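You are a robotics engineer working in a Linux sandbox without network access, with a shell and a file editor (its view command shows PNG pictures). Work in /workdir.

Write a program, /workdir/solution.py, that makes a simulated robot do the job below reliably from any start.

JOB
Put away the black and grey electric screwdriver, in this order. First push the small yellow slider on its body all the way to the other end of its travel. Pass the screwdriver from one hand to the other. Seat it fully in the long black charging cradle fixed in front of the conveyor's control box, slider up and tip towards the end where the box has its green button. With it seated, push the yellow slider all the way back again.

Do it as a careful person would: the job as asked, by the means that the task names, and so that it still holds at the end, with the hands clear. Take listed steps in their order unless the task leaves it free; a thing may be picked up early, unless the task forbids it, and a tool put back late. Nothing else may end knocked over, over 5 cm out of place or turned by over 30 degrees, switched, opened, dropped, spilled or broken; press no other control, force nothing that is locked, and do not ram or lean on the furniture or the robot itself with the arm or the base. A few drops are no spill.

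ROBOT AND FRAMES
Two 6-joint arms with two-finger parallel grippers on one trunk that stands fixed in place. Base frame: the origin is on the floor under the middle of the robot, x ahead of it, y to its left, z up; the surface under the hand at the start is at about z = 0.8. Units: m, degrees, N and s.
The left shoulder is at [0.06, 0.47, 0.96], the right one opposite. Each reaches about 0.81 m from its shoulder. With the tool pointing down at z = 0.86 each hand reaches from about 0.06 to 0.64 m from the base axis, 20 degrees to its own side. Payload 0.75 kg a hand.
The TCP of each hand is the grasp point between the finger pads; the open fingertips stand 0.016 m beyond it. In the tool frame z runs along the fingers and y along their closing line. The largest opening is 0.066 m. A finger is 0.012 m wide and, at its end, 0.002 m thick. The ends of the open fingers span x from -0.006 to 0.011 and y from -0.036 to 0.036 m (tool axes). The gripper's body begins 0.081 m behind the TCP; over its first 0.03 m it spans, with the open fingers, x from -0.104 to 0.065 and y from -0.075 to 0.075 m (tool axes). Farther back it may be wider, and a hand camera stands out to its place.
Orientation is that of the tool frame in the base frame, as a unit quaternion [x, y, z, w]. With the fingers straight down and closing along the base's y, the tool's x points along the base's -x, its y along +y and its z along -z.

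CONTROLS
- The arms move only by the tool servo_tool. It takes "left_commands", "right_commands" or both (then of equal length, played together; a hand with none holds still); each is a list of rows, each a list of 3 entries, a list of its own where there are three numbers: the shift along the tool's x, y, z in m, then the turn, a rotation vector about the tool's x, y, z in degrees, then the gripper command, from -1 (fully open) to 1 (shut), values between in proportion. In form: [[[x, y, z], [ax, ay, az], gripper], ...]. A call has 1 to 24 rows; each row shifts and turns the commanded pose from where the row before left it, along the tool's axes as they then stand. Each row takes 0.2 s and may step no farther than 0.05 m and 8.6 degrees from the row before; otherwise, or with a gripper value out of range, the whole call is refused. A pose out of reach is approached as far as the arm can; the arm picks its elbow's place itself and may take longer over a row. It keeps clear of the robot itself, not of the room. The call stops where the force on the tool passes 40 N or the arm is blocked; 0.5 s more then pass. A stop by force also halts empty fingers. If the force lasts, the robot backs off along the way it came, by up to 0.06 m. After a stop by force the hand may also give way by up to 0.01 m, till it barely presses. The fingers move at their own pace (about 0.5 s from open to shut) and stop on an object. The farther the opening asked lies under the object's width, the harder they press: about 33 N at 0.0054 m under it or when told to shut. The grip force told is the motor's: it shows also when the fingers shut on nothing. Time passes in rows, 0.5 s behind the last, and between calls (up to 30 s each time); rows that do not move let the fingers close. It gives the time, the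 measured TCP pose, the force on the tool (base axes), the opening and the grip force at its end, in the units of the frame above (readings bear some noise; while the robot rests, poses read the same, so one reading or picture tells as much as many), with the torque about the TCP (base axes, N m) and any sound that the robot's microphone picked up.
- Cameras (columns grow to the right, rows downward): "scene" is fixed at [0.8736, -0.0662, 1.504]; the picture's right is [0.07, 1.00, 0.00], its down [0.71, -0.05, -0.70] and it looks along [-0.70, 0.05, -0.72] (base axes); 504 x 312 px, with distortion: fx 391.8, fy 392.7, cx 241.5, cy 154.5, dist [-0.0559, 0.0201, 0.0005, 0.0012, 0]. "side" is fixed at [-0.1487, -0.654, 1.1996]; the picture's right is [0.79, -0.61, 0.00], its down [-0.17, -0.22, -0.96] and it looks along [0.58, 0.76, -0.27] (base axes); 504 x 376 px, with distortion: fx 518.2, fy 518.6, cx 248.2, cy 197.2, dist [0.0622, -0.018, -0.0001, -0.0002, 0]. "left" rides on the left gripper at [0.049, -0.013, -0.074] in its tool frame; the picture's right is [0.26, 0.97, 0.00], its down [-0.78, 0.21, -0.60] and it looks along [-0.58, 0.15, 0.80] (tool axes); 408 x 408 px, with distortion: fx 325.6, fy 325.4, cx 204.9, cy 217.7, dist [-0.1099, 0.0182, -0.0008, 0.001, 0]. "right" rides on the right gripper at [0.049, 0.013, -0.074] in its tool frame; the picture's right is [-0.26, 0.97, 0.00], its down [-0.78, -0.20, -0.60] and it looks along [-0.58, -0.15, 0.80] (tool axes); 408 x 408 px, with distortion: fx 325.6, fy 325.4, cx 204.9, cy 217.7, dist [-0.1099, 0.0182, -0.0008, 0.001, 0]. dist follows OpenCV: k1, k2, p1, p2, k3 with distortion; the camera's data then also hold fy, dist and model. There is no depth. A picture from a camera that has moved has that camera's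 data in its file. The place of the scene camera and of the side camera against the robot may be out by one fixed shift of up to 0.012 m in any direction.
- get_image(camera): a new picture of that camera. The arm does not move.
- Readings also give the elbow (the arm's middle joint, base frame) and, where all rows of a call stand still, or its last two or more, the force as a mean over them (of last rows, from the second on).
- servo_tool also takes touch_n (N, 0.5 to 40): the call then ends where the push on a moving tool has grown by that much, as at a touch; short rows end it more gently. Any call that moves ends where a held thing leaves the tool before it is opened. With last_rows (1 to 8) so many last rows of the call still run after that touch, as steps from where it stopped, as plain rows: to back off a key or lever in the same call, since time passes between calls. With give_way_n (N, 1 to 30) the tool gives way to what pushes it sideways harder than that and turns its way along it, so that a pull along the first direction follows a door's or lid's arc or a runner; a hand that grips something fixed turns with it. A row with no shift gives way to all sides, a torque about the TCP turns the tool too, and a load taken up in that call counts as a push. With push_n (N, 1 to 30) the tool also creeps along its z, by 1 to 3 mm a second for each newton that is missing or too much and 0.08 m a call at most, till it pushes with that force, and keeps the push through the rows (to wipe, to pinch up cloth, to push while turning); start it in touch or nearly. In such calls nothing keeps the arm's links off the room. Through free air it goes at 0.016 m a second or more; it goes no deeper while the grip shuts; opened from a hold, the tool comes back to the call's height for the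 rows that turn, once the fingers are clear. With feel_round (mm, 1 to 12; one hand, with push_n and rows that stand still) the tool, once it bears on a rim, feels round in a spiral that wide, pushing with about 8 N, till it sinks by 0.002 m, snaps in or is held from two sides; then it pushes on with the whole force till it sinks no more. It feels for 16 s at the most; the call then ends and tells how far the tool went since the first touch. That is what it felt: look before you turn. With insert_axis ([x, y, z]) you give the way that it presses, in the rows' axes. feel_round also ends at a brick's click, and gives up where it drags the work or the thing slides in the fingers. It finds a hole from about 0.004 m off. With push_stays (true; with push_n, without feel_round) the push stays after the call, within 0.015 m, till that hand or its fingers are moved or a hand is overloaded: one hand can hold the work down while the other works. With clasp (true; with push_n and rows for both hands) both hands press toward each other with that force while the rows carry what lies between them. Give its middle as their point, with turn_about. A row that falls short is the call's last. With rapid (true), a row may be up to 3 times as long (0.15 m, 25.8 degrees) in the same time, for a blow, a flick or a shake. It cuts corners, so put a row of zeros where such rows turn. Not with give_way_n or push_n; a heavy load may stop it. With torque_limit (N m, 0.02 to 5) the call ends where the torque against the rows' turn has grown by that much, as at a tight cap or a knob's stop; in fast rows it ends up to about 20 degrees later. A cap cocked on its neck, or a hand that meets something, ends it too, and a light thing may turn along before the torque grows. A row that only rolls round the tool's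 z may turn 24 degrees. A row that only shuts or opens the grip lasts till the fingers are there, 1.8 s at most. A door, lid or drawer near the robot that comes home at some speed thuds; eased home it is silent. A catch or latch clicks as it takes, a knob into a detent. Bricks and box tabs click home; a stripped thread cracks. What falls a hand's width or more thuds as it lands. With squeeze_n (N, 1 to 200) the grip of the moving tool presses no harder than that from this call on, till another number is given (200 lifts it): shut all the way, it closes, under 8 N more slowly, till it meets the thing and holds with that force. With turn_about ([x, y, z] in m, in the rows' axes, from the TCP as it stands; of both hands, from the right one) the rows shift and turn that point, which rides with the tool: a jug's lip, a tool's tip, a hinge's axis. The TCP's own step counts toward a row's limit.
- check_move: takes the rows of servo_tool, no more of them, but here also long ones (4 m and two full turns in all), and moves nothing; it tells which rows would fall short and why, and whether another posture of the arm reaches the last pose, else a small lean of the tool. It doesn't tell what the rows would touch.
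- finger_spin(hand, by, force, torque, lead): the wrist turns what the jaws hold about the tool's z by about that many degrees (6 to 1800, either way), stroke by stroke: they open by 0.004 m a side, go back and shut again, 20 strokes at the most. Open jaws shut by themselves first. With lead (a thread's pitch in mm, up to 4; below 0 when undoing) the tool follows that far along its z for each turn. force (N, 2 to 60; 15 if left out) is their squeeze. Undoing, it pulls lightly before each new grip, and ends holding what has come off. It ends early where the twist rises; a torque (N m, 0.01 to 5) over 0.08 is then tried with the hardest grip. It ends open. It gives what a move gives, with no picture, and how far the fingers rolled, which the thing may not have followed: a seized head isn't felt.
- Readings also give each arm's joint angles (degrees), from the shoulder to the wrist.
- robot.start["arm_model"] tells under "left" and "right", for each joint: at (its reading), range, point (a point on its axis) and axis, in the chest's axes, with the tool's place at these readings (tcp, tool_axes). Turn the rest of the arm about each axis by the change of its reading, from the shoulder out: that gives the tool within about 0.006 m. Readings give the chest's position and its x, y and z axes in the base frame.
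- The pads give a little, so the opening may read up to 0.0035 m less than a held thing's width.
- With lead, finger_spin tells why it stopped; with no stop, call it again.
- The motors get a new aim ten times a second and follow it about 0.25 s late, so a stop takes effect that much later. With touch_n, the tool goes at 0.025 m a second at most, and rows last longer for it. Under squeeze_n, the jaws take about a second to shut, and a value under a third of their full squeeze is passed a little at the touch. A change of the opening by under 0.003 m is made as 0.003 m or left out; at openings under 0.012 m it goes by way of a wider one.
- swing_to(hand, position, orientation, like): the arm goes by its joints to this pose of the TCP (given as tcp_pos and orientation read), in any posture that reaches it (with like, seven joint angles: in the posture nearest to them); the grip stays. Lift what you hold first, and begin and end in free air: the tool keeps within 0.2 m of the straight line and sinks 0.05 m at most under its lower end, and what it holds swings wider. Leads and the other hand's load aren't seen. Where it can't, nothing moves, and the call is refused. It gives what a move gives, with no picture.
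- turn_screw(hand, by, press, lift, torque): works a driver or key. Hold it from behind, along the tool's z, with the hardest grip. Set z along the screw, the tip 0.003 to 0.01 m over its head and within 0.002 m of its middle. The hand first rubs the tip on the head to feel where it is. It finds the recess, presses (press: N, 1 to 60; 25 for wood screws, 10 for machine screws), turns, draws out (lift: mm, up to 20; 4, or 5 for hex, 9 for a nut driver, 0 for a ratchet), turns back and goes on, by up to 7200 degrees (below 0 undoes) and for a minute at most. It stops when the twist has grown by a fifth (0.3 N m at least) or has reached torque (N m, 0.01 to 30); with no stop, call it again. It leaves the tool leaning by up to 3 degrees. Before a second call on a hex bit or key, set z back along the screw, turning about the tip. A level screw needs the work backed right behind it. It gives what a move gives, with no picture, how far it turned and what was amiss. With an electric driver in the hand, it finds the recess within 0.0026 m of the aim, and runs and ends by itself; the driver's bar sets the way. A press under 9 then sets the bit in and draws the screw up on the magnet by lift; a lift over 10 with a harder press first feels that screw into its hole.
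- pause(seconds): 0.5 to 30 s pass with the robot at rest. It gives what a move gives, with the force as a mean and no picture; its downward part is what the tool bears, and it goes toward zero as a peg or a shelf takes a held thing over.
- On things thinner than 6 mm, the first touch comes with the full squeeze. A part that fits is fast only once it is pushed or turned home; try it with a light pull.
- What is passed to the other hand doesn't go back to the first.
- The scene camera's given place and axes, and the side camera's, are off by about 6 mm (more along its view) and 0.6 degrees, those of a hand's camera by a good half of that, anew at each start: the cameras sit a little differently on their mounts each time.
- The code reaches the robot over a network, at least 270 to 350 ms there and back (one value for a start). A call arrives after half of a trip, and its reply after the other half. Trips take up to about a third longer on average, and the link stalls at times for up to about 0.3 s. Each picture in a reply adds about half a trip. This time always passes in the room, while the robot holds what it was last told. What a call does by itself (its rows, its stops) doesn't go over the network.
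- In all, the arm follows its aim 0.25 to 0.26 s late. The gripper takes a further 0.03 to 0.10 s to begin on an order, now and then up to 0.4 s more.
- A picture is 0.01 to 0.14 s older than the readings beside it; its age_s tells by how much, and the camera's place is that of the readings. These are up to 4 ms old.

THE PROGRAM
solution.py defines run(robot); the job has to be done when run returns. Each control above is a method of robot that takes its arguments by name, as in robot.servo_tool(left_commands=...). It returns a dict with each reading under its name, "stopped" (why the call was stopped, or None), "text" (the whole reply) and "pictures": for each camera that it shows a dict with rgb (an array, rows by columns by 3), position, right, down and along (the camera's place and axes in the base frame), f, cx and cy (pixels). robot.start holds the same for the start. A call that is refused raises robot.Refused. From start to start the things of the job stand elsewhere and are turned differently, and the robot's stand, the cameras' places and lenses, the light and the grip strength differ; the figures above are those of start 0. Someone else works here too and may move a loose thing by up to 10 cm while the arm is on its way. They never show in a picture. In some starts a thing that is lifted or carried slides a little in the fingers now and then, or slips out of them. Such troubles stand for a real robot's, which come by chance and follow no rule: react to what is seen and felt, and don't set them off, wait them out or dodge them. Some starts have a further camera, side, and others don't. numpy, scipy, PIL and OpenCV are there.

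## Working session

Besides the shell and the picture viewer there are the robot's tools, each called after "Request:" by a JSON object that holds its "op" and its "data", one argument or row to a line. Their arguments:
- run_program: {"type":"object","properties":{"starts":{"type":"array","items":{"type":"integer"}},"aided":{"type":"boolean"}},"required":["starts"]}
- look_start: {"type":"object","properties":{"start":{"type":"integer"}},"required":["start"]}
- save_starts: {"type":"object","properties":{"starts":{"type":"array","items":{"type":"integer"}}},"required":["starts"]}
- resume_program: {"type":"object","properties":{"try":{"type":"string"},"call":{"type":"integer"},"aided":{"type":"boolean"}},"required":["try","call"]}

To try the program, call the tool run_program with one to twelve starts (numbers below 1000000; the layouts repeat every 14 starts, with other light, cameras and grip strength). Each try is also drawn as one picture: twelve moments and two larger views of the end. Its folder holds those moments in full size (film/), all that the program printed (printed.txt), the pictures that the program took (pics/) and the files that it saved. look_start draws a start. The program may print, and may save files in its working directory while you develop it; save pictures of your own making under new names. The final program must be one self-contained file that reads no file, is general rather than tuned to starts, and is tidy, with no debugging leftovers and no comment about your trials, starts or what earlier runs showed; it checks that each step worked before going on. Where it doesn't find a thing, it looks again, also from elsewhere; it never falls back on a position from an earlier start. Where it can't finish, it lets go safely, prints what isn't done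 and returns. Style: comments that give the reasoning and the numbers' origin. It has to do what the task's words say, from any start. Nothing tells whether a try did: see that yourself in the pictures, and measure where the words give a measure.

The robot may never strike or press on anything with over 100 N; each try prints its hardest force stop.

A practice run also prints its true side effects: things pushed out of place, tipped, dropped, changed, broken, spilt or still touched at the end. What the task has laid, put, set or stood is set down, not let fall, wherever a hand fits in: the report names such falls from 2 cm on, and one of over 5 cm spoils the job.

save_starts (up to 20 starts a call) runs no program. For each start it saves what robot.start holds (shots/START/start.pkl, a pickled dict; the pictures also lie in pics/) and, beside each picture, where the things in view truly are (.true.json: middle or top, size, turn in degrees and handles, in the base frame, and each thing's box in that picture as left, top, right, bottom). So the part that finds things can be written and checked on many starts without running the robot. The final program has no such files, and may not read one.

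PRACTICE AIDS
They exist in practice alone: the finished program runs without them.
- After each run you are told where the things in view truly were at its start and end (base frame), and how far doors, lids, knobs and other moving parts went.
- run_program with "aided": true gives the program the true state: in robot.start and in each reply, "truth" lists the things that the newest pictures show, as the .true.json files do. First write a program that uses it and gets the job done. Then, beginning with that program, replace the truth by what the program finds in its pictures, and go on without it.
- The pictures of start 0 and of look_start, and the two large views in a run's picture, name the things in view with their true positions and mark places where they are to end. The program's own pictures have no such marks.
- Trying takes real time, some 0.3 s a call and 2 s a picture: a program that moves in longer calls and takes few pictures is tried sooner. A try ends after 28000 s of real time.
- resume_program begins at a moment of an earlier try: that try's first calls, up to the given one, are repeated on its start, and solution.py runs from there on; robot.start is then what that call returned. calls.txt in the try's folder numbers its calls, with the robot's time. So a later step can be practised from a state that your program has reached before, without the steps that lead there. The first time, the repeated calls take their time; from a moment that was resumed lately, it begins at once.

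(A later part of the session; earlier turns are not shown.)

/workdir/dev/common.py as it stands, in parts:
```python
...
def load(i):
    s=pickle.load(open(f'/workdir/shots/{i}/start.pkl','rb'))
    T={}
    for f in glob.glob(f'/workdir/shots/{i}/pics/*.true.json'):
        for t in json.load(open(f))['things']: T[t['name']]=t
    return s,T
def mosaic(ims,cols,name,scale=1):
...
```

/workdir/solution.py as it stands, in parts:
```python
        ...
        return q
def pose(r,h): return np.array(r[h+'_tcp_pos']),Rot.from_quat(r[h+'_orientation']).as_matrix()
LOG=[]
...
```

```bash
cd /workdir/dev
cat > src/1_base.py <<'E'
"""Put the electric screwdriver away in its charging cradle."""
import cv2
import numpy as np
from scipy.ndimage import gaussian_filter1d
from scipy.spatial.transform import Rotation

X, Y, Z = np.eye(3)
TABLE = 0.8
RADIUS = 0.019
REAR, SEAM, SHOULDER, NOSE, TIP = -0.092, 0.006, 0.064, 0.092, 0.143
SLIDER_FRONT, TRAVEL = 0.037, 0.009
SLIDER_HALF, SLIDER_TOP = 0.0047, 0.0243
OPEN = 0.066
FINGERTIP = np.array([0.003, 0.0, 0.016])


class Trouble(Exception):
    """A step could not be done."""


# ---------------------------------------------------------------- geometry

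def norm(v):
    return np.linalg.norm(v, axis=-1)


def unit(v):
    return v / np.maximum(np.linalg.norm(v, axis=-1, keepdims=True), 1e-12)


def ramp(value, zero, one):
    """A soft threshold: 0 at `zero`, 1 at `one`."""
    return np.clip((value - zero) / (one - zero), 0, 1)


def frame(rotation, place):
    pose = np.eye(4)
    pose[:3, :3], pose[:3, 3] = rotation, place
    return pose


def shift(vector):
    return frame(np.eye(3), vector)


def turn(axis, degrees):
    return nudge(np.r_[0, 0, 0, np.radians(degrees) * axis])


def nudge(six):
    """The pose made of a shift (m) and a rotation vector (rad)."""
    return frame(cv2.Rodrigues(np.array(six[3:6], float))[0], six[:3])


def six_of(pose):
    return np.r_[pose[:3, 3], Rotation.from_matrix(pose[:3, :3]).as_rotvec()]


def inv(pose):
    return frame(pose[:3, :3].T, -pose[:3, :3].T @ pose[:3, 3])


def at(pose, points):
    return np.asarray(points) @ pose[:3, :3].T + pose[:3, 3]


def square(axes):
    """The rotation nearest to three rounded axes."""
    u, _, v = np.linalg.svd(np.column_stack(axes))
    return u @ v


def heading(vector):
    return np.degrees(np.arctan2(vector[1], vector[0]))


def wrap(degrees):
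    return (degrees + 180) % 360 - 180


def box(xs, ys, zs):
    return np.array([[x, y, z] for x in xs for y in ys for z in zs])


def rings(*stations):
    """Points round the x axis at each (x, radius)."""
    angle = np.linspace(0, 2 * np.pi, 48, endpoint=False)
    return np.vstack([np.column_stack([x + 0 * angle, r * np.sin(angle), r * np.cos(angle)]) for x, r in stations])


def jacobian(function, x):
    here = function(x)
    return here, np.column_stack([(function(x + step) - here) / 1e-6 for step in np.eye(len(x)) * 1e-6])
E
cat > src/2_vision.py <<'E'


# ---------------------------------------------------------------- pictures

GREY, WARM, BLUE, DARK, HOUSING = range(5)


class Picture:
    def __init__(self, data, gain=None):
        self.data = data
        self.pose = frame(square([data["right"], data["down"], data["along"]]), data["position"])
        self.focal = np.array([data["f"], data.get("fy", data["f"])])
        self.centre = np.array([data["cx"], data["cy"]])
        self.dist = np.array(data.get("dist", np.zeros(5)), float)
        rgb = cv2.GaussianBlur(np.asarray(data["rgb"], np.float32), (0, 0), 0.7)
        self.free = np.ones(rgb.shape[:2], np.uint8)
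        self.gain = self.white_balance(rgb) if gain is None else gain
        self.rgb = rgb * self.gain
        r, g, b = cv2.split(self.rgb)
        grey = (r + g + b) / 3
        warm = cv2.GaussianBlur(r - b, (0, 0), 0.7)
        housing = ramp(-warm, 0.06, 0.12) * ramp(-warm / (grey + 0.02), 0.12, 0.22)
        dark = ramp(grey, 0.55, 0.38) * (1 - housing)
        self.layers = np.dstack([grey, warm, b - 0.3 * r, dark, housing]).astype(np.float32)

    def white_balance(self, rgb):
        uv = self.project(at(inv(self.pose), box(np.arange(0.28, 0.5, 0.01), np.arange(-0.3, 0.5, 0.01), [TABLE])))
        colours = sample(rgb, uv[self.shows(uv)])
        if len(colours) < 30 or np.percentile(colours.mean(1), 85) < 110:
            colours = rgb[::8, ::8].reshape(-1, 3)
        light = colours[colours.mean(1) >= 0.85 * np.percentile(colours.mean(1), 90)]
        return (np.array([1.04, 1.0, 0.96]) / np.median(light, 0)).astype(np.float32)

    def project(self, points):
        xy = points[..., :2] / np.maximum(points[..., 2:], 1e-3)
        x, y = xy[..., 0], xy[..., 1]
        k1, k2, p1, p2, k3 = self.dist
        r2 = np.minimum(x * x + y * y, 1.5)
        radial = 1 + r2 * (k1 + r2 * (k2 + r2 * k3))
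        bent = np.stack([x * radial + 2 * p1 * x * y + p2 * (r2 + 2 * x * x),
                         y * radial + 2 * p2 * x * y + p1 * (r2 + 2 * y * y)], -1)
        return bent * self.focal + self.centre

    def ray(self, uv):
        xy = (np.asarray(uv, float) - self.centre) / self.focal
        return unit(np.r_[cv2.undistortPoints(xy.reshape(1, 1, 2), np.eye(3), self.dist).ravel(), 1])

    def on_level(self, uv, height):
        way = self.pose[:3, :3] @ self.ray(uv)
        return self.pose[:3, 3] + way * (height - self.pose[2, 3]) / min(way[2], -0.02)

    def shows(self, uv):
        size = np.array(self.free.shape[::-1])
        inside = ((uv > 3) & (uv < size - 4)).all(-1)
        cell = np.clip(np.rint(uv), 0, size - 1).astype(int)
        return inside & (self.free[cell[..., 1], cell[..., 0]] > 0)

    def cover(self, solids, margin):
        mask = np.zeros_like(self.free)
        for solid in solids:
            uv = self.project(outline(solid, np.eye(4), 0.03)[0])
            if len(uv) > 2:
                cv2.fillPoly(mask, [np.rint(np.clip(uv, -5000, 5000)).astype(np.int32)], 1)
        return cv2.dilate(mask, cv2.getStructuringElement(cv2.MORPH_ELLIPSE, (2 * margin + 1,) * 2))


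def sample(image, uv):
    u = np.clip(uv[..., 0], 0, image.shape[1] - 1.001)
    v = np.clip(uv[..., 1], 0, image.shape[0] - 1.001)
    col, row = u.astype(int), v.astype(int)
    u, v = (u - col, v - row) if image.ndim == 2 else ((u - col)[..., None], (v - row)[..., None])
    return ((image[row, col] * (1 - u) + image[row, col + 1] * u) * (1 - v)
            + (image[row + 1, col] * (1 - u) + image[row + 1, col + 1] * u) * v)


def blobs(mask, least):
    _, _, stats, centres = cv2.connectedComponentsWithStats(mask.astype(np.uint8))
    return [(centre, stat[4]) for centre, stat in zip(centres[1:], stats[1:]) if stat[4] >= least]


def outline(solid, pose, step=0.012):
    seen = at(pose, solid)
    ahead = seen[:, 2] > 0.012
    if ahead.sum() < 3:
        return np.zeros((0, 3)), np.zeros((0, 3))
    solid, seen = solid[ahead], seen[ahead]
    flat = (seen[:, :2] / seen[:, 2:]).astype(np.float32)
    hull = cv2.convexHull(flat, returnPoints=False)[:, 0]
    hull = np.r_[hull, hull[0]]
    length = np.r_[0, np.cumsum(norm(np.diff(flat[hull], axis=0).astype(float)))]
    marks = np.arange(0, length[-1] - 1e-9, step)
    side = np.searchsorted(length, marks, "right") - 1
    a, b = hull[side], hull[side + 1]
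    part = (marks - length[side]) / (length[side + 1] - length[side])
    part = part / seen[b, 2] / (part / seen[b, 2] + (1 - part) / seen[a, 2])
    return solid[a] + (solid[b] - solid[a]) * part[:, None], unit(solid[b] - solid[a])


def find_edges(picture, pose, points, tangents, cues, reach):
    uv = picture.project(at(pose, points))
    normal = unit(picture.project(at(pose, points + 1e-4 * tangents)) - uv)[:, ::-1] * [1, -1]
    steps = np.arange(-reach - 2, reach + 2.1, 0.5)
    line = uv[:, None] + normal[:, None] * steps[:, None]
    along = (normal[:, ::-1] * [1, -1])[:, None]
    values = sum(sample(picture.layers, line + k * along) for k in (-1.3, 0, 1.3)) / 3
    slope = 2 * gaussian_filter1d(values, 2, axis=1, order=1)
    rise = np.max([weight * slope[..., layer] for layer, weight in cues], 0)
    best = (rise * picture.shows(line) * (1 - 0.3 * np.abs(steps) / reach))[:, 3:-3].argmax(1) + 3
    before, peak, after = (rise[np.arange(len(uv)), best + k] for k in (-1, 0, 1))
    offset = steps[best] + 0.25 * (before - after) / np.minimum(before - 2 * peak + after, -1e-9)
    shown = picture.shows(uv)
    good = shown & (peak > 0.014) & (peak >= np.maximum(before, after))
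    return points[good], (uv + normal * offset[:, None])[good], normal[good], shown.sum()


class Fit:
    def __init__(self, picture, guess, spread, match, reaches):
        x = np.zeros(6)
        prior = np.diag(np.asarray(spread, float) ** -2)
        self.pose, self.support, self.count, self.weight = guess, 0.0, 0, prior
        for reach in reaches:
            groups = match(guess @ nudge(x), reach)
            points, found, normal = (np.vstack([group[k] for group in groups]) for k in range(3))
            if len(points) < 12:
                return

            def misses(six):
                return ((picture.project(at(guess @ nudge(six), points)) - found) * normal).sum(1)

            for _ in range(5):
                miss, slope = jacobian(misses, x)
                trust = 1 / (1 + (4 * miss / reach) ** 2) / max(1, reach / 4) ** 2
                weight = slope.T @ (slope * trust[:, None])
                x -= np.linalg.solve(weight + prior, slope.T @ (trust * miss) + prior @ x)
        self.pose = guess @ nudge(x)
        self.weight = weight
        self.found, self.miss = found, misses(x)
        self.count = int((np.abs(self.miss) < 1.0).sum())
        self.support = self.count / sum(group[3] for group in groups)


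# ---------------------------------------------------------------- the fingers

def finger_solids(width):
    corners = np.array([[-0.0015, -0.0003, 0.016], [0.008, -0.0003, 0.016], [0.008, 0.0022, 0.016],
                        [0.0205, 0.024, -0.04], [-0.0206, 0.024, -0.04], [-0.031, 0.0075, -0.07],
                        [0.0, 0.036, -0.07]])
    return [(corners + Y * width / 2) * [1, side, 1] for side in (-1, 1)]


def finger_edges(width):
    edges = [([0.007, -0.00025, 0.016], [-0.0015, -0.00025, 0.016], 7),
             ([-0.0015, -0.00025, 0.016], [-0.01376, 0.003, -0.02], 14),
             ([0.01248, 0.00988, -0.004], [0.0081, 0.00213, 0.016], 12)]
    points, tangents = [], []
    for side in (-1, 1):
        for start, end, count in edges:
            start, end = (np.array([start, end]) + Y * width / 2) * [1, side, 1]
            points += [start + (end - start) * part for part in np.linspace(0.15, 0.85, count)]
            tangents += [unit(start - end) * side] * count
    return np.array(points), np.array(tangents)


def fit_mount(picture, mount, width):
    points, tangents = finger_edges(width)
    tool = inv(mount)
    normal = unit(picture.project(at(tool, points + 1e-4 * tangents)) - picture.project(at(tool, points)))
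    normal = normal[:, ::-1] * [1, -1]
    across = np.arange(-0.009, 0.0091, 0.00075)
    tries = box(across, across, [-0.008, -0.004, 0, 0.004, 0.008])
    uv = picture.project(at(tool, points) + tries[:, None])
    level = np.log(picture.layers[..., GREY] + 0.05)
    score = np.minimum(sample(level, uv + 3 * normal) - sample(level, uv - 3 * normal), 0.6).sum(1)
    return Fit(picture, shift(tries[score.argmax()]) @ tool, [0.004] * 3 + [0.006] * 3,
               lambda pose, reach: [find_edges(picture, pose, points, tangents, [(GREY, 0.5)], reach)], (8, 4, 3))


# ---------------------------------------------------------------- the screwdriver

HANDLE = rings((REAR, 0.0173), (-0.0865, RADIUS), (SEAM, RADIUS))
BARREL = rings((SEAM, 0.0188), (0.0545, 0.0188), (SHOULDER, 0.0172))
WHOLE = np.vstack([HANDLE, BARREL, rings((0.085, 0.014), (TIP, 0.003))])
SLIDER = box([-SLIDER_HALF, SLIDER_HALF], [-SLIDER_HALF, SLIDER_HALF], [0.0186, SLIDER_TOP])


def driver_likeness(picture, centres, axes):
    def look(layer, stations, sides):
        middle = centres[:, None] + axes[:, None] * np.array(stations)[:, None]
        across = unit(np.cross(axes[:, None], middle))
        facing = np.cross(axes[:, None], across)
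        uv = picture.project(np.concatenate(
            [middle + side * across + facing * np.sqrt(max(RADIUS ** 2 - side ** 2, 0)) for side in sides], 1))
        return np.where(picture.shows(uv), sample(picture.layers[..., layer], uv), 0.5).mean(1)

    grip, barrel = [-0.085, -0.065, -0.045, -0.025, -0.012, -0.002], [0.012, 0.02, 0.046, 0.058]
    within, beside = [-0.014, 0, 0.014], [-0.025, 0.025]
    return (2 * look(DARK, grip, within) + 3 * look(HOUSING, barrel, within) - look(DARK, grip + barrel, beside)
            - look(HOUSING, barrel, beside) - look(HOUSING, [0.074, 0.082], within)
            - 0.5 * look(DARK, [0.074, 0.082], [0])) / 5


def spot_driver(picture, floor=TABLE):
    best = (0.0, None)
    to_camera = inv(picture.pose)
    mask = cv2.morphologyEx(((picture.layers[..., HOUSING] > 0.5) & (picture.free > 0)).astype(np.uint8),
                            cv2.MORPH_CLOSE, np.ones((5, 5)))
    for uv, area in blobs(mask, 12):
        seed = picture.on_level(uv, floor + RADIUS)
        seen = at(to_camera, seed)
        if not (0.12 < seed[0] < 0.72 and abs(seed[1]) < 0.62 and 2e-4 < area * (seen[2] / picture.focal[0]) ** 2 < 8e-3):
            continue
        yaw, along, across = box(np.radians(np.arange(0, 360, 5)), np.arange(0.015, 0.056, 0.008), [-0.006, 0, 0.006]).T
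        axes = np.column_stack([np.cos(yaw), np.sin(yaw), 0 * yaw]) @ to_camera[:3, :3].T
        for deeper in (0, -0.02, 0.02):
            centres = (seen + deeper * unit(seen) - axes * along[:, None]
                       + np.cross(to_camera[:3, 2], axes) * across[:, None])
            score = driver_likeness(picture, centres, axes)
            k = score.argmax()
            if score[k] > best[0]:
                best = (score[k], shift(at(picture.pose, centres[k])) @ turn(Z, np.degrees(yaw[k])))
    return best


def match_driver(picture, pose, reach):
    rough = reach > 6
    points, tangents = outline(HANDLE, pose)
    keep = points[:, 0] < SEAM - 0.002
    groups = [find_edges(picture, pose, points[keep], tangents[keep], [(DARK, -0.2)] if rough else [(GREY, 0.5)], reach)]
    points, tangents = outline(BARREL, pose)
    keep = (points[:, 0] > SEAM + 0.002) & (points[:, 0] < SHOULDER - 0.002)
    groups.append(find_edges(picture, pose, points[keep], tangents[keep],
                             [(HOUSING, -0.2)] if rough else [(GREY, 0.5), (WARM, 1)], reach))
    eye = inv(pose)[:3, 3]
    for station, radius, cues in ((SEAM, RADIUS, [(HOUSING, 0.2)] if rough else [(BLUE, 0.7)]),
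                                  (SHOULDER, 0.0172, [(HOUSING, -0.2)] if rough else [(WARM, 1)])):
        points = rings((station, radius))
        outward = unit(points * [0, 1, 1])
        keep = (outward * unit(eye - points)).sum(1) > 0.2
        groups.append(find_edges(picture, pose, points[keep], np.cross(X, outward[keep]), cues, reach))
    return groups


def fit_slider(picture, pose):
    yellow = picture.layers[..., WARM] * (picture.rgb[..., 1] > 0.5 * picture.rgb[..., 0])
    near = picture.cover([at(pose, rings((0.02, 0.027), (0.045, 0.027)))], 1) > 0
    peak = (yellow * near).max()
    if peak < 0.35:
        return None
    uv, area = max(blobs(near & (yellow > 0.4 * peak), 1), key=lambda blob: blob[1])

    def shape(x):
        corners = picture.project(at(pose @ nudge([x[0], 0, 0, x[1], 0, 0]), SLIDER))
        moments = cv2.moments(cv2.convexHull(corners.astype(np.float32)))
        return np.array([moments["m10"], moments["m01"]]) / moments["m00"] - uv, moments["m00"]

    eye = inv(pose)[:3, 3]
    x = np.array([SLIDER_FRONT - TRAVEL / 2, np.arctan2(-eye[1], eye[2])])
    for _ in range(10):
        miss = shape(x)[0]
        slope = np.column_stack([(shape(x + step)[0] - miss) / norm(step) for step in np.diag([3e-4, 0.015])])
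        x -= np.clip(np.linalg.lstsq(slope, miss, rcond=None)[0], [-0.005, -0.3], [0.005, 0.3])
    miss, expected = shape(x)
    if norm(miss) > 1.5 or not 0.7 < area / expected < 1.35:
        return None
    return x[0], np.degrees(x[1]), area / expected


def fit_driver(picture, guess, spread=(0.015, 0.015, 0.015, 0.001, 0.08, 0.1)):
    way = unit(at(guess, 0.02 * X))
    across = unit(np.cross(guess[:3, 0], way))
    along, aside, swung = box(np.arange(-0.016, 0.0161, 0.004), np.arange(-0.015, 0.0151, 0.003),
                              np.arange(-0.15, 0.151, 0.05)).T
    axes = unit(guess[:3, 0] + swung[:, None] * across)
    centres = guess[:3, 3] + along[:, None] * guess[:3, 0] + aside[:, None] * across
    k = (driver_likeness(picture, centres, axes) - np.hypot(along, aside) - 0.1 * np.abs(swung)).argmax()
    guess = frame(cv2.Rodrigues(np.cross(guess[:3, 0], axes[k]))[0] @ guess[:3, :3], centres[k])
    fit = Fit(picture, guess, spread, lambda pose, reach: match_driver(picture, pose, reach), (16, 12, 8, 5, 3, 3))
    fit.likeness = driver_likeness(picture, fit.pose[None, :3, 3], fit.pose[None, :3, 0])[0]
    slider = fit_slider(picture, fit.pose)
    fit.slider = None
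    fit.area = 0
    if slider:
        fit.slider, roll, fit.area = slider
        fit.pose = fit.pose @ turn(X, roll)
        both = np.kron(np.eye(2), turn(X, roll)[:3, :3])
        fit.weight = both.T @ fit.weight @ both
    return fit
E
cat > lib.py <<'E'
import glob,pickle,json
from common import mosaic,load,scatter
for _f in sorted(glob.glob('/workdir/dev/src/[0-9]*.py')): exec(compile(open(_f).read(),_f,'exec'))
np.set_printoptions(precision=2,suppress=True,linewidth=170)
def drawfit(pic,fit,txt=''):
    im=np.ascontiguousarray(pic.data['rgb']).copy()
    im[cv2.morphologyEx(pic.free,cv2.MORPH_GRADIENT,np.ones((2,2)))>0]=(0,200,255)
    if fit is not None and hasattr(fit,'found'):
        for e,x in zip(fit.found,fit.miss): cv2.circle(im,tuple(np.round(e).astype(int)),1,(0,255,0) if abs(x)<1 else (255,0,0),-1)
    cv2.putText(im,txt,(3,im.shape[0]-6),0,.5,(255,0,255),2);return im
def tcp(r,h): return frame(Rotation.from_quat(r[h+'_orientation']).as_matrix(),r[h+'_tcp_pos'])
E
cat > t1.py <<'E'
from lib import *
import time
for i in range(20):
    s,T=load(i);d=T['electric screwdriver'];o=[]
    for c,p in s['pictures'].items():
        pic=Picture(p)
        if c in('left','right'):
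            m=inv(tcp(s,c))@pic.pose;f=fit_mount(pic,m,.066);o.append('m%.2f'%f.support);pic.free=1-pic.cover([at(f.pose,x) for x in finger_solids(.066)],4)
        sc,P=spot_driver(pic)
        o.append('%s %.2f'%(c[:2],sc)+(' (%2.0fmm %3.0f)'%(norm(P[:2,3]-d['centre'][:2])*1000,wrap(heading(P[:,0])-d['yaw']-180)) if P is not None else ''))
    print(i,' | '.join(o))
ims=[]
for f in sorted(glob.glob('../runs/003*/log.pkl')):
    s,L=pickle.load(open(f,'rb'));p0=Picture(s['pictures']['left']);mt=fit_mount(p0,inv(tcp(s,'left'))@p0.pose,.066);d=[t for t in s['truth'] if t['name']=='electric screwdriver'][0];out=[]
    for e in L:
        if not e['pics']: continue
        t=time.time();pic=Picture(e['pics']['left'],p0.gain);pic.free=1-pic.cover([at(mt.pose,x) for x in finger_solids(.066)],4)
        sc,P=spot_driver(pic);fit=fit_driver(pic,inv(pic.pose)@P)
        true=shift(d['centre'])@turn(Z,d['yaw']+180)@inv(fit.pose)@mt.pose;rd=tcp(e['r'],'left')
        out.append(np.r_[sc,fit.likeness,fit.support,fit.slider*1000,fit.area,(true-rd)[:3,3]*1000,np.degrees(six_of(true@inv(rd))[3:]),time.time()-t])
    ims.append(drawfit(pic,fit));print(np.mean(out,0));print(np.std(out,0))
mosaic(ims,3,'a.png')
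E
python3 t1.py
```

```text
0 sc 0.66 (21mm   0) | m0.88 | ri 0.29 (411mm -95) | m1.00 | le 0.74 ( 7mm   0) | si 0.00
1 sc 0.73 (18mm   0) | m0.95 | ri 0.25 (356mm -15) | m0.92 | le 0.67 (11mm  -5) | si 0.77 (14mm   5)
2 sc 0.85 (21mm  -2) | m0.97 | ri 0.00 | m1.00 | le 0.84 ( 9mm  -2) | si 0.31 (419mm -47)
3 sc 0.72 (18mm   4) | m0.95 | ri 0.29 (413mm -51) | m1.00 | le 0.00 | si 0.50 (25mm  -1)
4 sc 0.67 (12mm   5) | m0.86 | ri 0.39 (35mm  80) | m0.61 | le 0.61 (12mm   0) | si 0.67 (43mm  25)
5 sc 0.66 ( 9mm  -3) | m0.88 | ri 0.37 (25mm  -8) | m1.00 | le 0.77 ( 8mm  -8) | si 0.75 (17mm   2)
6 sc 0.78 (19mm   1) | m0.85 | ri 0.58 (31mm   1) | m0.82 | le 0.57 (14mm  -9) | si 0.76 (16mm   1)
7 sc 0.78 ( 1mm   2) | m0.88 | ri 0.41 (570mm  67) | m0.97 | le 0.00 | si 0.63 (45mm  -3)
8 sc 0.71 ( 7mm  -1) | m0.68 | ri 0.00 | m1.00 | le 0.67 (14mm   4) | si 0.75 ( 2mm   4)
9 sc 0.72 (23mm   5) | m0.73 | ri 0.00 | m0.91 | le 0.37 (512mm  30) | si 0.76 (12mm   0)
10 sc 0.77 (18mm   2) | m0.92 | ri 0.72 (17mm  -3) | m0.98 | le 0.54 ( 8mm  -8) | si 0.54 (26mm  -8)
11 sc 0.35 (497mm -120) | m0.88 | ri 0.00 | m0.88 | le 0.60 (26mm   0) | si 0.69 (864mm -165)
12 sc 0.81 ( 7mm   2) | m0.88 | ri 0.34 (303mm -163) | m0.89 | le 0.74 ( 5mm  -3) | si 0.72 (163mm -23)
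13 sc 0.74 (15mm   3) | m0.62 | ri 0.29 (376mm  18) | m0.85 | le 0.69 (16mm  -2) | si 0.81 (25mm  -2)
14 sc 0.40 (40mm -15) | m0.85 | ri 0.27 (339mm -170) | m0.89 | le 0.68 ( 6mm   5) | si 0.57 (30mm   5)
15 sc 0.75 (26mm   0) | m1.00 | ri 0.30 (382mm -25) | m0.88 | le 0.82 (18mm  -5) | si 0.00
16 sc 0.53 (27mm   3) | m0.94 | ri 0.00 | m0.94 | le 0.86 (15mm  -2) | si 0.80 (24mm  -2)
17 sc 0.81 (13mm  -1) | m0.86 | ri 0.28 (424mm -51) | m1.00 | le 0.59 (13mm   4) | si 0.79 (24mm   9)
18 sc 0.67 (28mm   0) | m0.85 | ri 0.37 (16mm  -5) | m0.89 | le 0.61 (14mm   0) | si 0.52 (38mm -20)
19 sc 0.60 ( 4mm  -8) | m0.91 | ri 0.00 | m0.88 | le 0.00 | si 0.71 (22mm   2)
[ 0.88  0.82  0.54 36.52  0.95  1.33 -1.26  3.15  2.65 -2.12 -2.43  0.15]
[0.07 0.09 0.13 0.32 0.02 0.7  0.84 1.23 0.43 0.36 0.16 0.02]Traceback (most recent call last):
  File "/workdir/dev/t1.py", line 20, in <module>
    out.append(np.r_[sc,fit.likeness,fit.support,fit.slider*1000,fit.area,(true-rd)[:3,3]*1000,np.degrees(six_of(true@inv(rd))[3:]),time.time()-t])
                                                 ~~~~~~~~~~^~~~~
TypeError: unsupported operand type(s) for *: 'NoneType' and 'int'
```

View /workdir/view/a.png

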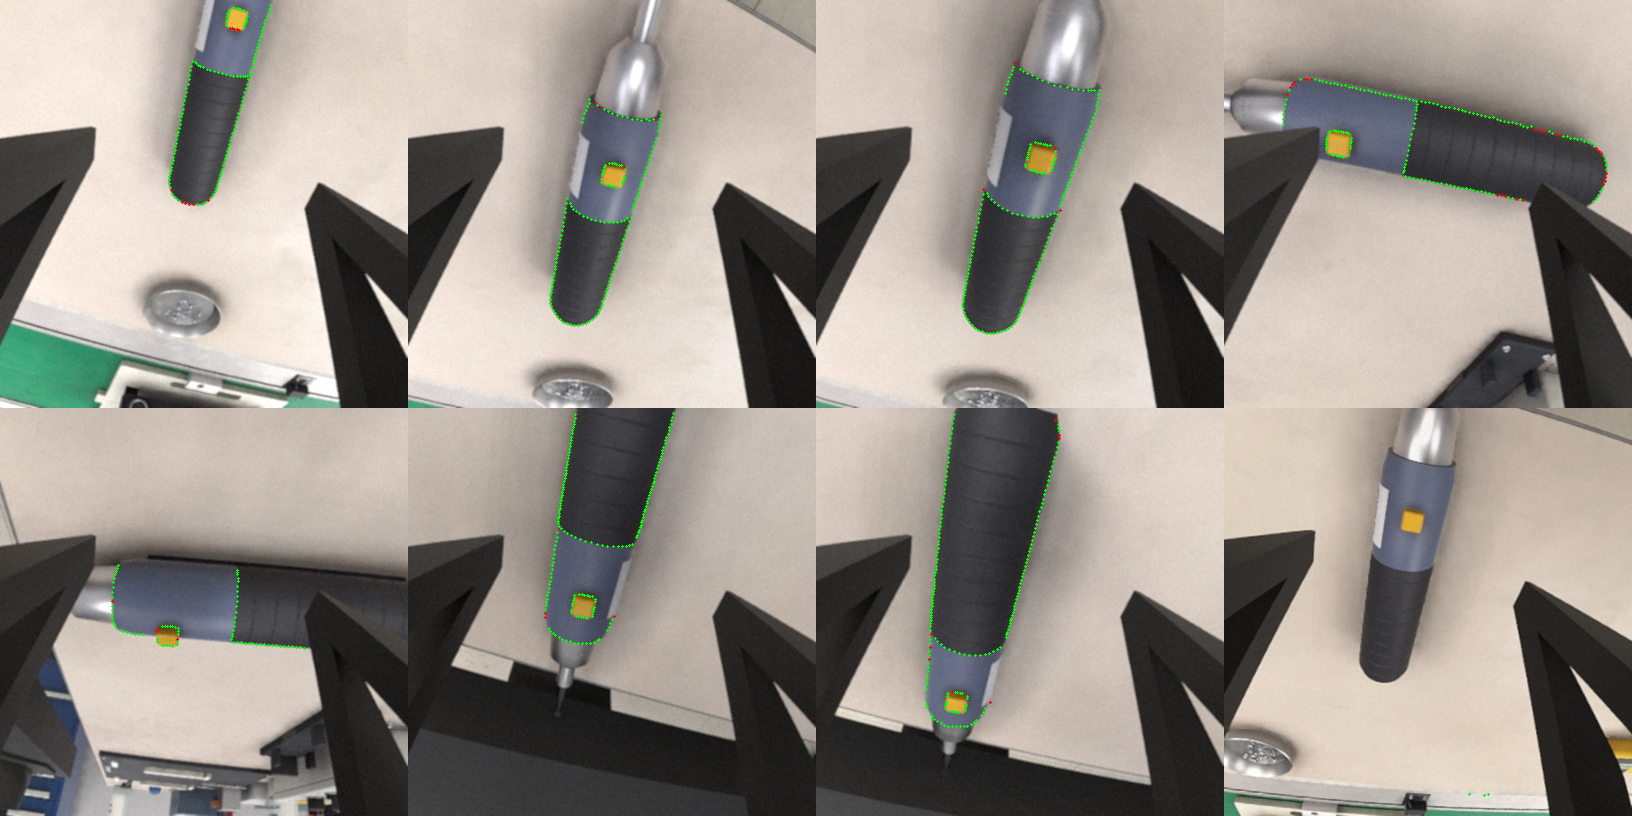

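```bash
cd /workdir/dev; sed -i 's/^for i in range(20)/for i in range(0)/; s/fit.slider\*1000/(fit.slider or 0)*1000/' t1.py; sed -i 's/ims.append(drawfit(pic,fit));/ims+=[drawfit(pic,fit)[:340,60:340],(np.clip(pic.layers[...,[1,3,4]],0,1)*255).astype(np.uint8)[:340,60:340]];/; s/mosaic(ims,3/mosaic(ims,6/' t1.py; python3 t1.py
```

```text
[ 0.88  0.82  0.54 36.52  0.95  1.33 -1.26  3.15  2.65 -2.12 -2.43  0.15]
[0.07 0.09 0.13 0.32 0.02 0.7  0.84 1.23 0.43 0.36 0.16 0.02]
[ 0.9   0.81  0.46 34.36  0.92 -1.68 -2.16  5.5  -0.26 -0.91  0.68  0.13]
[0.07 0.06 0.04 9.18 0.25 0.92 1.77 4.94 1.51 0.65 0.18 0.03]
[ 0.89  0.84  0.5  36.54  0.95 -1.8  -2.32  4.17  0.29 -0.93 -1.48  0.13]
[0.06 0.07 0.12 0.31 0.04 0.57 0.46 1.07 0.33 0.23 0.09 0.04]
```

View /workdir/view/a.png

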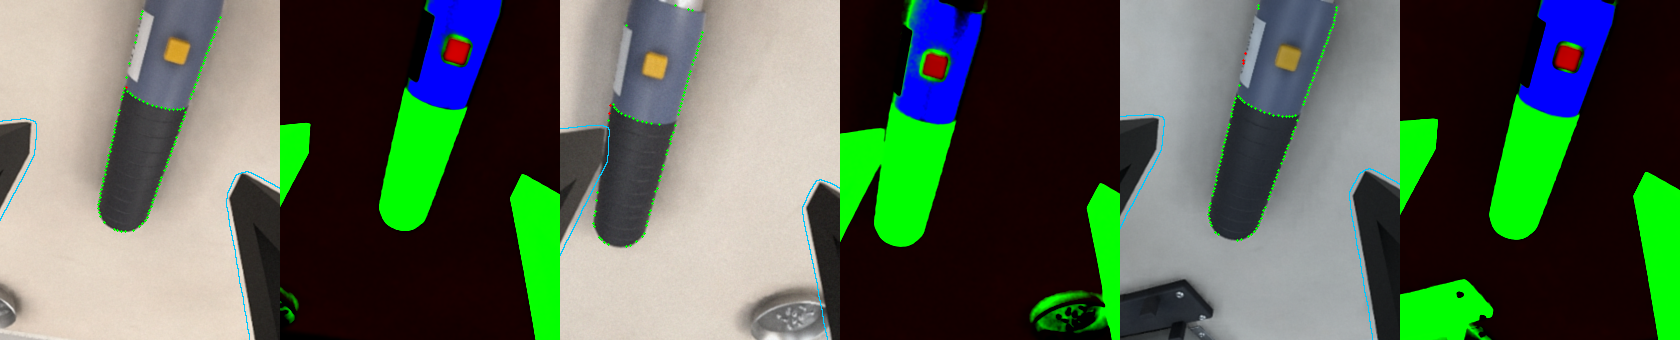

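```bash
cd /workdir/dev; python3 - <<'E'
s=open('src/2_vision.py').read()
s=s.replace("""    best = (rise * picture.shows(line) * (1 - 0.3 * np.abs(steps) / reach))[:, 3:-3].argmax(1) + 3
""","""    crest = (rise >= np.roll(rise, 1, 1)) & (rise >= np.roll(rise, -1, 1)) & picture.shows(line)
    best = (rise * crest * (1 - 0.3 * np.abs(steps) / reach))[:, 3:-3].argmax(1) + 3
""")
s+='''

# ---------------------------------------------------------------- the cradle

PLATE_ENDS, PLATE_SIDE, PLATE_HEIGHT = (-0.126, 0.076), 0.0295, 0.012
PLATE = np.vstack([box(PLATE_ENDS, [-PLATE_SIDE, PLATE_SIDE], [-0.0105, -0.0015]),
                   box(np.array(PLATE_ENDS) + [0.0015, -0.0015], [0.0015 - PLATE_SIDE, PLATE_SIDE - 0.0015], [-PLATE_HEIGHT, 0])])
POSTS = [box([x - 0.008, x + 0.008], [0.0205 * side, 0.0295 * side], [0, 0.02])
         for x in (-0.0755, 0.036) for side in (-1, 1)]
END_WALL = box([-0.109, -0.102], [-0.021, 0.021], [0, 0.026])
SCREWS = box([-0.118, 0.0674], [-0.0225, 0.0225], [0.001])
CONTACTS = box([-0.0655], [-0.0071, 0.0071], [0.0002])


def cradle_likeness(picture, centres, axes, up):
    sideways = np.cross(up, axes)

    def dark(points):
        uv = picture.project(centres[:, None] + axes[:, None] * points[:, :1] + sideways[:, None] * points[:, 1:2]
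                             + up * points[:, 2:])
        return np.where(picture.shows(uv), sample(ramp(picture.layers[..., GREY], 0.55, 0.4), uv), 0.5).mean(1)

    length = np.linspace(PLATE_ENDS[0] + 0.005, PLATE_ENDS[1] - 0.005, 10)
    ends = np.array(PLATE_ENDS)
    return (0.7 * (dark(box(length, [-0.024, 0, 0.024], [0])) - dark(box(length, [-0.039, 0.039], [-0.006])))
            + 0.3 * (dark(box(ends + [0.005, -0.005], [-0.01, 0.01], [0]))
                     - dark(box(ends - [0.01, -0.01], [-0.02, 0, 0.02], [-0.006]))))


def spot_cradle(picture):
    r, g, b = cv2.split(picture.rgb)
    to_camera = inv(picture.pose)

    def buttons(mask):
        places = []
        for uv, area in blobs(cv2.morphologyEx(mask.astype(np.uint8), cv2.MORPH_OPEN, np.ones((3, 3))), 15):
            place = picture.on_level(uv, TABLE + 0.067)
            if 1.5e-4 < area * (at(to_camera, place)[2] / picture.focal[0]) ** 2 < 1e-3:
                places.append(place)
        return places

    best = (0.0, None)
    for green in buttons((g > 1.6 * r) & (g > 1.3 * b) & (g > 0.35)):
        for red in buttons((r > 1.8 * g) & (r > 1.8 * b) & (r > 0.45)):
            if not 0.035 < norm(green - red) < 0.06:
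                continue
            way = unit(green - red)
            front = np.cross(Z, way) * np.sign(np.cross(Z, way) @ -green)
            along, out, swung = box(np.arange(-0.04, 0.041, 0.004), np.arange(0.047, 0.1, 0.004),
                                    np.radians(np.arange(-8, 8.1, 2))).T
            centres = green - 0.055 * Z + along[:, None] * way + out[:, None] * front
            axes = unit(way + swung[:, None] * front)
            score = cradle_likeness(picture, at(to_camera, centres), axes @ to_camera[:3, :3].T, to_camera[:3, 2])
            k = score.argmax()
            if score[k] > best[0]:
                best = (score[k], shift(centres[k]) @ turn(Z, heading(axes[k])))
    return best


def find_dots(picture, pose, points, layer, size, reach):
    used, found = [], []
    uvs = picture.project(at(pose, points))
    shown = picture.shows(uvs)
    for point, uv in zip(points[shown], uvs[shown]):
        sigma = max(0.8, 0.25 * size * picture.focal[0] / at(pose, point)[2])
        half = int(reach + 4 * sigma + 2)
        patch = cv2.getRectSubPix(picture.layers[..., layer].copy(), (2 * half + 1,) * 2, tuple(map(float, uv)))
        disc = cv2.getStructuringElement(cv2.MORPH_ELLIPSE, (2 * int(2.5 * sigma + 1) + 1,) * 2)
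        patch = cv2.GaussianBlur(cv2.morphologyEx(patch, cv2.MORPH_TOPHAT, disc), (0, 0), sigma)
        inner = patch[half - reach:half + reach + 1, half - reach:half + reach + 1]
        row, col = np.array(np.unravel_index(inner.argmax(), inner.shape)) + half - reach
        near = patch[row - 1:row + 2, col - 1:col + 2]
        if near[1, 1] > 0.06 and near[1, 1] == near.max():
            fine = [0.5 * (a - c) / min(a - 2 * b + c, -1e-9) for a, b, c in (near[1], near[:, 1])]
            used.append(point)
            found.append(uv + [col - half, row - half] + fine)
    return (np.repeat(np.reshape(used, (-1, 3)), 6, 0), np.repeat(np.reshape(found, (-1, 2)), 6, 0),
            np.tile(np.eye(2), (3 * len(used), 1)), 6 * shown.sum())


def match_cradle(picture, pose, reach):
    free = picture.free
    picture.free = free & (1 - picture.cover([at(pose, solid) for solid in POSTS + [END_WALL]], 3))
    points, tangents = outline(PLATE, pose, 0.02)
    straight = ((np.abs(points[:, 1]) < PLATE_SIDE - 0.006)
                | (np.abs(points[:, :1] - PLATE_ENDS).min(1) > 0.006))
    groups = [find_edges(picture, pose, points[straight], tangents[straight], [(GREY, 0.5)], reach)]
    if reach < 10:
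        groups += [find_dots(picture, pose, SCREWS, GREY, 0.006, reach),
                   find_dots(picture, pose, CONTACTS, WARM, 0.004, reach)]
    picture.free = free
    return groups


def fit_cradle(picture, guess, spread=(0.015, 0.015, 0.015, 0.06, 0.06, 0.08), reaches=(14, 10, 6, 4, 3, 3)):
    return Fit(picture, guess, spread, lambda pose, reach: match_cradle(picture, pose, reach), reaches)
'''
open('src/2_vision.py','w').write(s)
E
python3 t1.py; cat > t2.py <<'E'
from lib import *
import time
for i in range(20):
    s,T=load(i);d=T['charging cradle'];o=[]
    for c,p in s['pictures'].items():
        if c=='left': continue
        pic=Picture(p)
        if c in('left','right'):
            m=inv(tcp(s,c))@pic.pose;f=fit_mount(pic,m,.066);o.append('m%.2f'%f.support);pic.free=1-pic.cover([at(f.pose,x) for x in finger_solids(.066)],4)
        sc,P=spot_cradle(pic)
        o.append('%s %.2f'%(c[:2],sc)+(' (%2.0fmm %3.0f)'%(norm(P[:2,3]-d['top'][:2])*1000,wrap(heading(P[:,0])-90)) if P is not None else ''))
    print(i,' '.join(o))
ims=[]
for f in ['../runs/002_start0/log.pkl']+sorted(glob.glob('../runs/003*/log.pkl')):
    s,L=pickle.load(open(f,'rb'));p0=Picture(s['pictures']['right']);mt=fit_mount(p0,inv(tcp(s,'right'))@p0.pose,.066);d=[t for t in s['truth'] if t['name']=='charging cradle'][0];out=[]
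    PP=[(e[2]['pictures']['right'],L[i-1][4]) for i,e in enumerate(L) if e[0]=='pic' and e[1]=='right'][1:10] if '002' in f else [(e['pics']['right'],e['r']) for e in L if e['pics']]
    for k,(p,r) in enumerate(PP):
        t=time.time();pic=Picture(p,p0.gain);pic.free=1-pic.cover([at(mt.pose,x) for x in finger_solids(.066)],4)
        P=shift(d['top'])@turn(Z,90);fit=fit_cradle(pic,inv(pic.pose)@P,reaches=(30,20,14,10,6,4,3,3))
        true=P@inv(fit.pose)@mt.pose;rd=tcp(r,'right')
        out.append(np.r_[fit.support,(true-rd)[:3,3]*1000,np.degrees(six_of(true@inv(rd))[3:]),time.time()-t])
        if k==0 or '002' in f and k in (1,3,6,8): ims.append(drawfit(pic,fit)[:320])
    print(np.array(out)) if '002' in f else print(np.mean(out,0),np.std(out,0))
mosaic(ims,4,'a.png')
E
python3 t2.py
```

```text
[ 0.88  0.82  0.88 36.86  0.93  0.76 -1.33  1.84  2.78 -2.6  -2.49  0.14]
[0.07 0.09 0.06 0.48 0.02 0.75 0.74 0.62 0.29 0.12 0.12 0.02]
[ 0.9   0.81  0.86 34.44  0.92 -1.81 -1.98  5.4  -0.33 -0.97  0.66  0.15]
[0.07 0.06 0.05 9.21 0.25 0.8  1.69 4.83 1.46 0.6  0.18 0.02]
[ 0.89  0.84  0.86 36.78  0.94 -2.1  -1.94  3.07  0.02 -1.23 -1.52  0.13]
[0.06 0.07 0.05 0.37 0.03 0.39 0.57 0.64 0.13 0.18 0.06 0.02]
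0 sc 0.82 ( 7mm  -2) m0.94 ri 0.55 (14mm   3) si 0.00
1 sc 0.66 (25mm   2) m1.00 ri 0.53 (26mm   0) si 0.61 ( 7mm  -6)
2 sc 0.88 (19mm  -0) m0.98 ri 0.43 (34mm   0) si 0.81 (18mm  -2)
3 sc 0.87 ( 9mm  -1) m0.98 ri 0.51 (12mm   2) si 0.00
4 sc 0.91 (11mm  -2) m0.89 ri 0.38 (16mm  -8) si 0.65 (19mm   0)
5 sc 0.90 ( 8mm   2) m0.95 ri 0.43 (24mm  -7) si 0.83 (14mm   0)
6 sc 0.91 (12mm   1) m0.94 ri 0.00 si 0.57 ( 5mm  -2)
7 sc 0.94 (12mm  -0) m0.97 ri 0.46 (22mm  -6) si 0.64 (22mm   0)
8 sc 0.64 ( 5mm  -3) m0.74 ri 0.00 si 0.69 ( 7mm   0)
9 sc 0.71 (14mm  -2) m0.76 ri 0.19 (335mm -138) si 0.66 ( 3mm   0)
10 sc 0.90 ( 7mm  -1) m0.95 ri 0.54 (18mm  -1) si 0.65 (10mm  -3)
11 sc 0.96 ( 4mm   1) m1.00 ri 0.50 (10mm  -1) si 0.00
12 sc 0.97 (12mm   1) m0.89 ri 0.39 ( 9mm  -5) si 0.75 ( 4mm   2)
13 sc 0.95 ( 2mm  -1) m0.68 ri 0.65 (27mm   1) si 0.68 (10mm   4)
14 sc 0.97 (11mm  -3) m0.95 ri 0.53 (13mm   0) si 0.46 ( 7mm  -2)
15 sc 0.69 (13mm  -4) m1.00 ri 0.72 (20mm   1) si 0.49 (48mm   2)
16 sc 0.00 m0.98 ri 0.39 (33mm  -4) si 0.79 (18mm  -1)
17 sc 0.65 ( 4mm  -4) m0.91 ri 0.50 ( 6mm   1) si 0.49 (12mm  -3)
18 sc 0.95 (14mm  -0) m0.88 ri 0.46 (13mm  -4) si 0.00
19 sc 0.66 ( 9mm  -3) m0.94 ri 0.00 si 0.80 ( 7mm  -2)
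[[ 0.81  6.74  1.71  5.27 -1.43  0.86  0.36  0.1 ]
 [ 0.83  3.61  2.13  2.16 -1.54  0.39  0.57  0.12]
 [ 0.96  1.47 -4.4  -2.66  0.34 -1.55  0.17  0.15]
 [ 0.85  1.74 -1.36 -2.44 -0.22 -1.71  0.26  0.15]
 [ 0.63 -0.48 10.36 -2.49 -3.43 -1.51  0.07  0.19]
 [ 0.91  2.91 -1.54  1.5   0.31 -1.23 -0.47  0.17]
 [ 0.83  2.76  0.03  2.48 -1.25  0.22  0.76  0.16]
 [ 0.69 -2.59  3.24  4.05 -0.72 -1.13  1.66  0.12]
 [ 0.86  1.31  4.14 -2.39 -2.93 -1.15 -0.66  0.14]]
[ 0.81  1.08 -0.2   3.82 -1.12  1.71 -0.58  0.13] [0.1  0.43 0.56 0.73 0.23 0.17 0.24 0.01]
[ 0.71 -1.16 -4.04  4.82  2.86  3.78 -1.49  0.12] [0.07 1.25 2.02 1.46 0.55 0.47 0.45 0.01]
[ 0.83  2.11  1.89  5.01 -1.6   0.44  1.31  0.13] [0.1  0.61 0.6  0.7  0.2  0.29 0.28 0.01]
```

View /workdir/view/a.png

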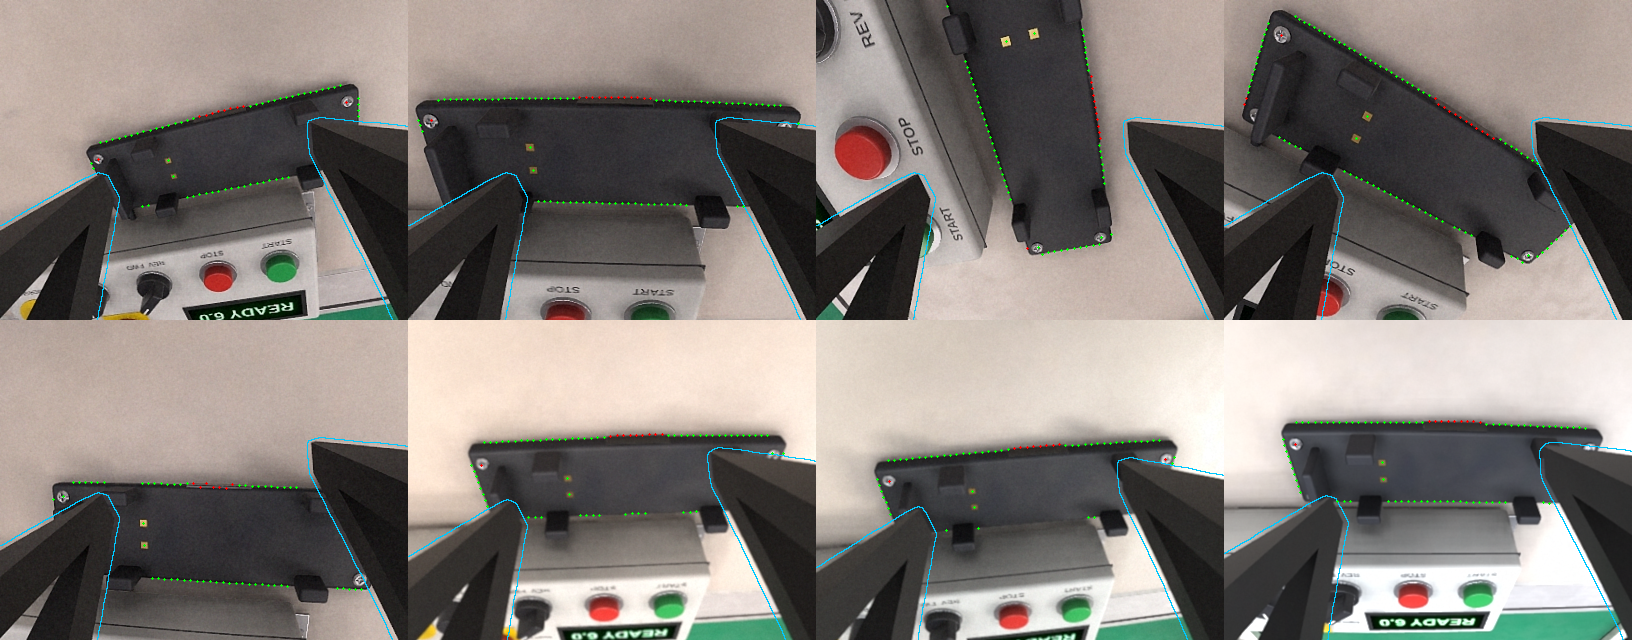

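```bash
cd /workdir/dev; python3 - <<'E'
s=open('src/2_vision.py').read()
s=s.replace("""                | (np.abs(points[:, :1] - PLATE_ENDS).min(1) > 0.006))
""","""                | ((np.abs(points[:, :1] - PLATE_ENDS).min(1) > 0.006)
                   & ((points[:, 1] < 0) | (np.abs(points[:, 0] + 0.02) > 0.025))))
""")
open('src/2_vision.py','w').write(s)
E
cat > geo2.py <<'E'
from lib import *
import lib
V=[]
def addv(p,p0,mt,d):
    pic=Picture(p,p0.gain);pic.free=1-pic.cover([at(mt.pose,x) for x in finger_solids(.066)],4)
    P=shift(d['top'])@turn(Z,90);sc,P2=spot_cradle(pic)
    fit=max([fit_cradle(pic,inv(pic.pose)@Q,reaches=(20,14,10,6,4,3,3)) for Q in(P,P2) if Q is not None],key=lambda f:f.count)
    if fit.support>.6: V.append(dict(pic=pic,T=fit.pose))
for i in (0,1,3,4,5,7,10,11,12,13,14,15,17):
    s,T=load(i);p0=Picture(s['pictures']['right']);addv(s['pictures']['right'],p0,fit_mount(p0,inv(tcp(s,'right'))@p0.pose,.066),T['charging cradle'])
for f in ['../runs/002_start0/log.pkl']+sorted(glob.glob('../runs/003*/log.pkl')):
    s,L=pickle.load(open(f,'rb'));p0=Picture(s['pictures']['right']);mt=fit_mount(p0,inv(tcp(s,'right'))@p0.pose,.066);d=[t for t in s['truth'] if t['name']=='charging cradle'][0]
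    for p in [e[2]['pictures']['right'] for i,e in enumerate(L) if e[0]=='pic' and e[1]=='right'][1:10] if '002' in f else [e['pics']['right'] for e in L if e['pics']][::7]: addv(p,p0,mt,d)
print(len(V))
names='e0 e1 side bev s0 s1 sy sz cx cy cz gz ez bb'.split()
G=np.array([-.126,.076,.0295,.0015,-.118,.0674,.0225,.001,-.0655,.0071,.0002,.055,.072,.0015]);G0=G.copy()
def model(G):
    e0,e1,side,bev,s0,s1,sy,sz,cx,cy,cz,gz,ez,bb=G
    return np.vstack([box([e0,e1],[-side,side],[bb-.012,-bev]),box([e0+bev,e1-bev],[bev-side,side-bev],[0]),box([e0+bb,e1-bb],[bb-side,side-bb],[-.012]),box([s0,s1],[-sy,sy],[sz]),box([cx],[-cy,cy],[cz]),[[.002,-.071,gz],[-.045,-.071,gz],[-.213,-.098,ez]]])
def bary(M,P):
    W=np.zeros((len(P),len(M)));A,B=np.triu_indices(len(M));D=M[B]-M[A]
    for k,p in enumerate(P):
        t=np.clip(((p-M[A])*D).sum(1)/((D*D).sum(1)+1e-20),0,1);j=(norm(M[A]+D*t[:,None]-p)+1e-9*norm(D)).argmin();W[k,A[j]]+=1-t[j];W[k,B[j]]+=t[j]
    return W
for it in range(3):
    M=model(G);lib.PLATE=M[:16];lib.SCREWS=M[16:20];lib.CONTACTS=M[20:22]
    for v in V:
        pic=v['pic'];g=match_cradle(pic,v['T'],3);r_,g_,b_=cv2.split(pic.rgb)
        for k,m in((22,g_-r_),(23,r_-g_),(24,r_-g_)):
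            uv=pic.project(at(v['T'],M[k]));rad=(.011 if k<24 else .02)*325/at(v['T'],M[k])[2]
            if not pic.shows(uv+rad*rings((0,1))[:,1:]).all(): continue
            m=(g_>1.4*r_) if k==22 else (r_>1.6*g_)
            c=min(blobs(m,10),key=lambda b:norm(b[0]-uv))[0]
            if norm(c-uv)<12: g.append((np.repeat(M[k:k+1],4,0),np.repeat([c],4,0),np.tile(np.eye(2),(2,1))))
        P,v['e'],v['n']=[np.vstack([x[k] for x in g]) for k in range(3)];v['W']=bary(M,P)
    for _ in range(8):
        H=np.eye(14)/.002**2;b=(G-G0)/.002**2;K=[];allr=[]
        for v in V:
            r,Jm=jacobian(lambda x:((v['pic'].project(at(v['T']@nudge(x),v['W']@model(G+x[6:])))-v['e'])*v['n']).sum(1),np.zeros(20));w=1/(1+(r/(1.5 if it==0 else .6))**2)/.25
            A=Jm.T@(Jm*w[:,None]);c=Jm.T@(w*r);Ai=np.linalg.inv(A[:6,:6]+np.eye(6));H+=A[6:,6:]-A[6:,:6]@Ai@A[:6,6:];b+=c[6:]-A[6:,:6]@Ai@c[:6];K.append((Ai,A,c));allr+=list(r)
        d=-np.linalg.solve(H,b);G=G+d
        for v,(Ai,A,c) in zip(V,K): v['T']=v['T']@nudge(-Ai@(c[:6]+A[:6,6:]@d))
    print(dict(zip(names,np.round(G*1000,2).tolist())),np.median(np.abs(allr)))
E
python3 geo2.py
```

```text
31
{'e0': -124.34, 'e1': 74.48, 'side': 29.73, 'bev': 1.81, 's0': -116.08, 's1': 65.99, 'sy': 21.8, 'sz': 0.83, 'cx': -64.91, 'cy': 6.97, 'cz': 0.15, 'gz': 52.94, 'ez': 73.45, 'bb': 1.85} 0.09556628808564793
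{'e0': -124.38, 'e1': 74.36, 'side': 29.74, 'bev': 1.64, 's0': -116.1, 's1': 65.81, 'sy': 21.73, 'sz': 1.08, 'cx': -64.91, 'cy': 6.97, 'cz': 0.39, 'gz': 53.13, 'ez': 74.07, 'bb': 2.15} 0.07957141599306236
{'e0': -124.38, 'e1': 74.36, 'side': 29.74, 'bev': 1.68, 's0': -116.09, 's1': 65.81, 'sy': 21.72, 'sz': 1.06, 'cx': -64.91, 'cy': 6.97, 'cz': 0.37, 'gz': 53.09, 'ez': 74.06, 'bb': 2.14} 0.07889914126400831
```

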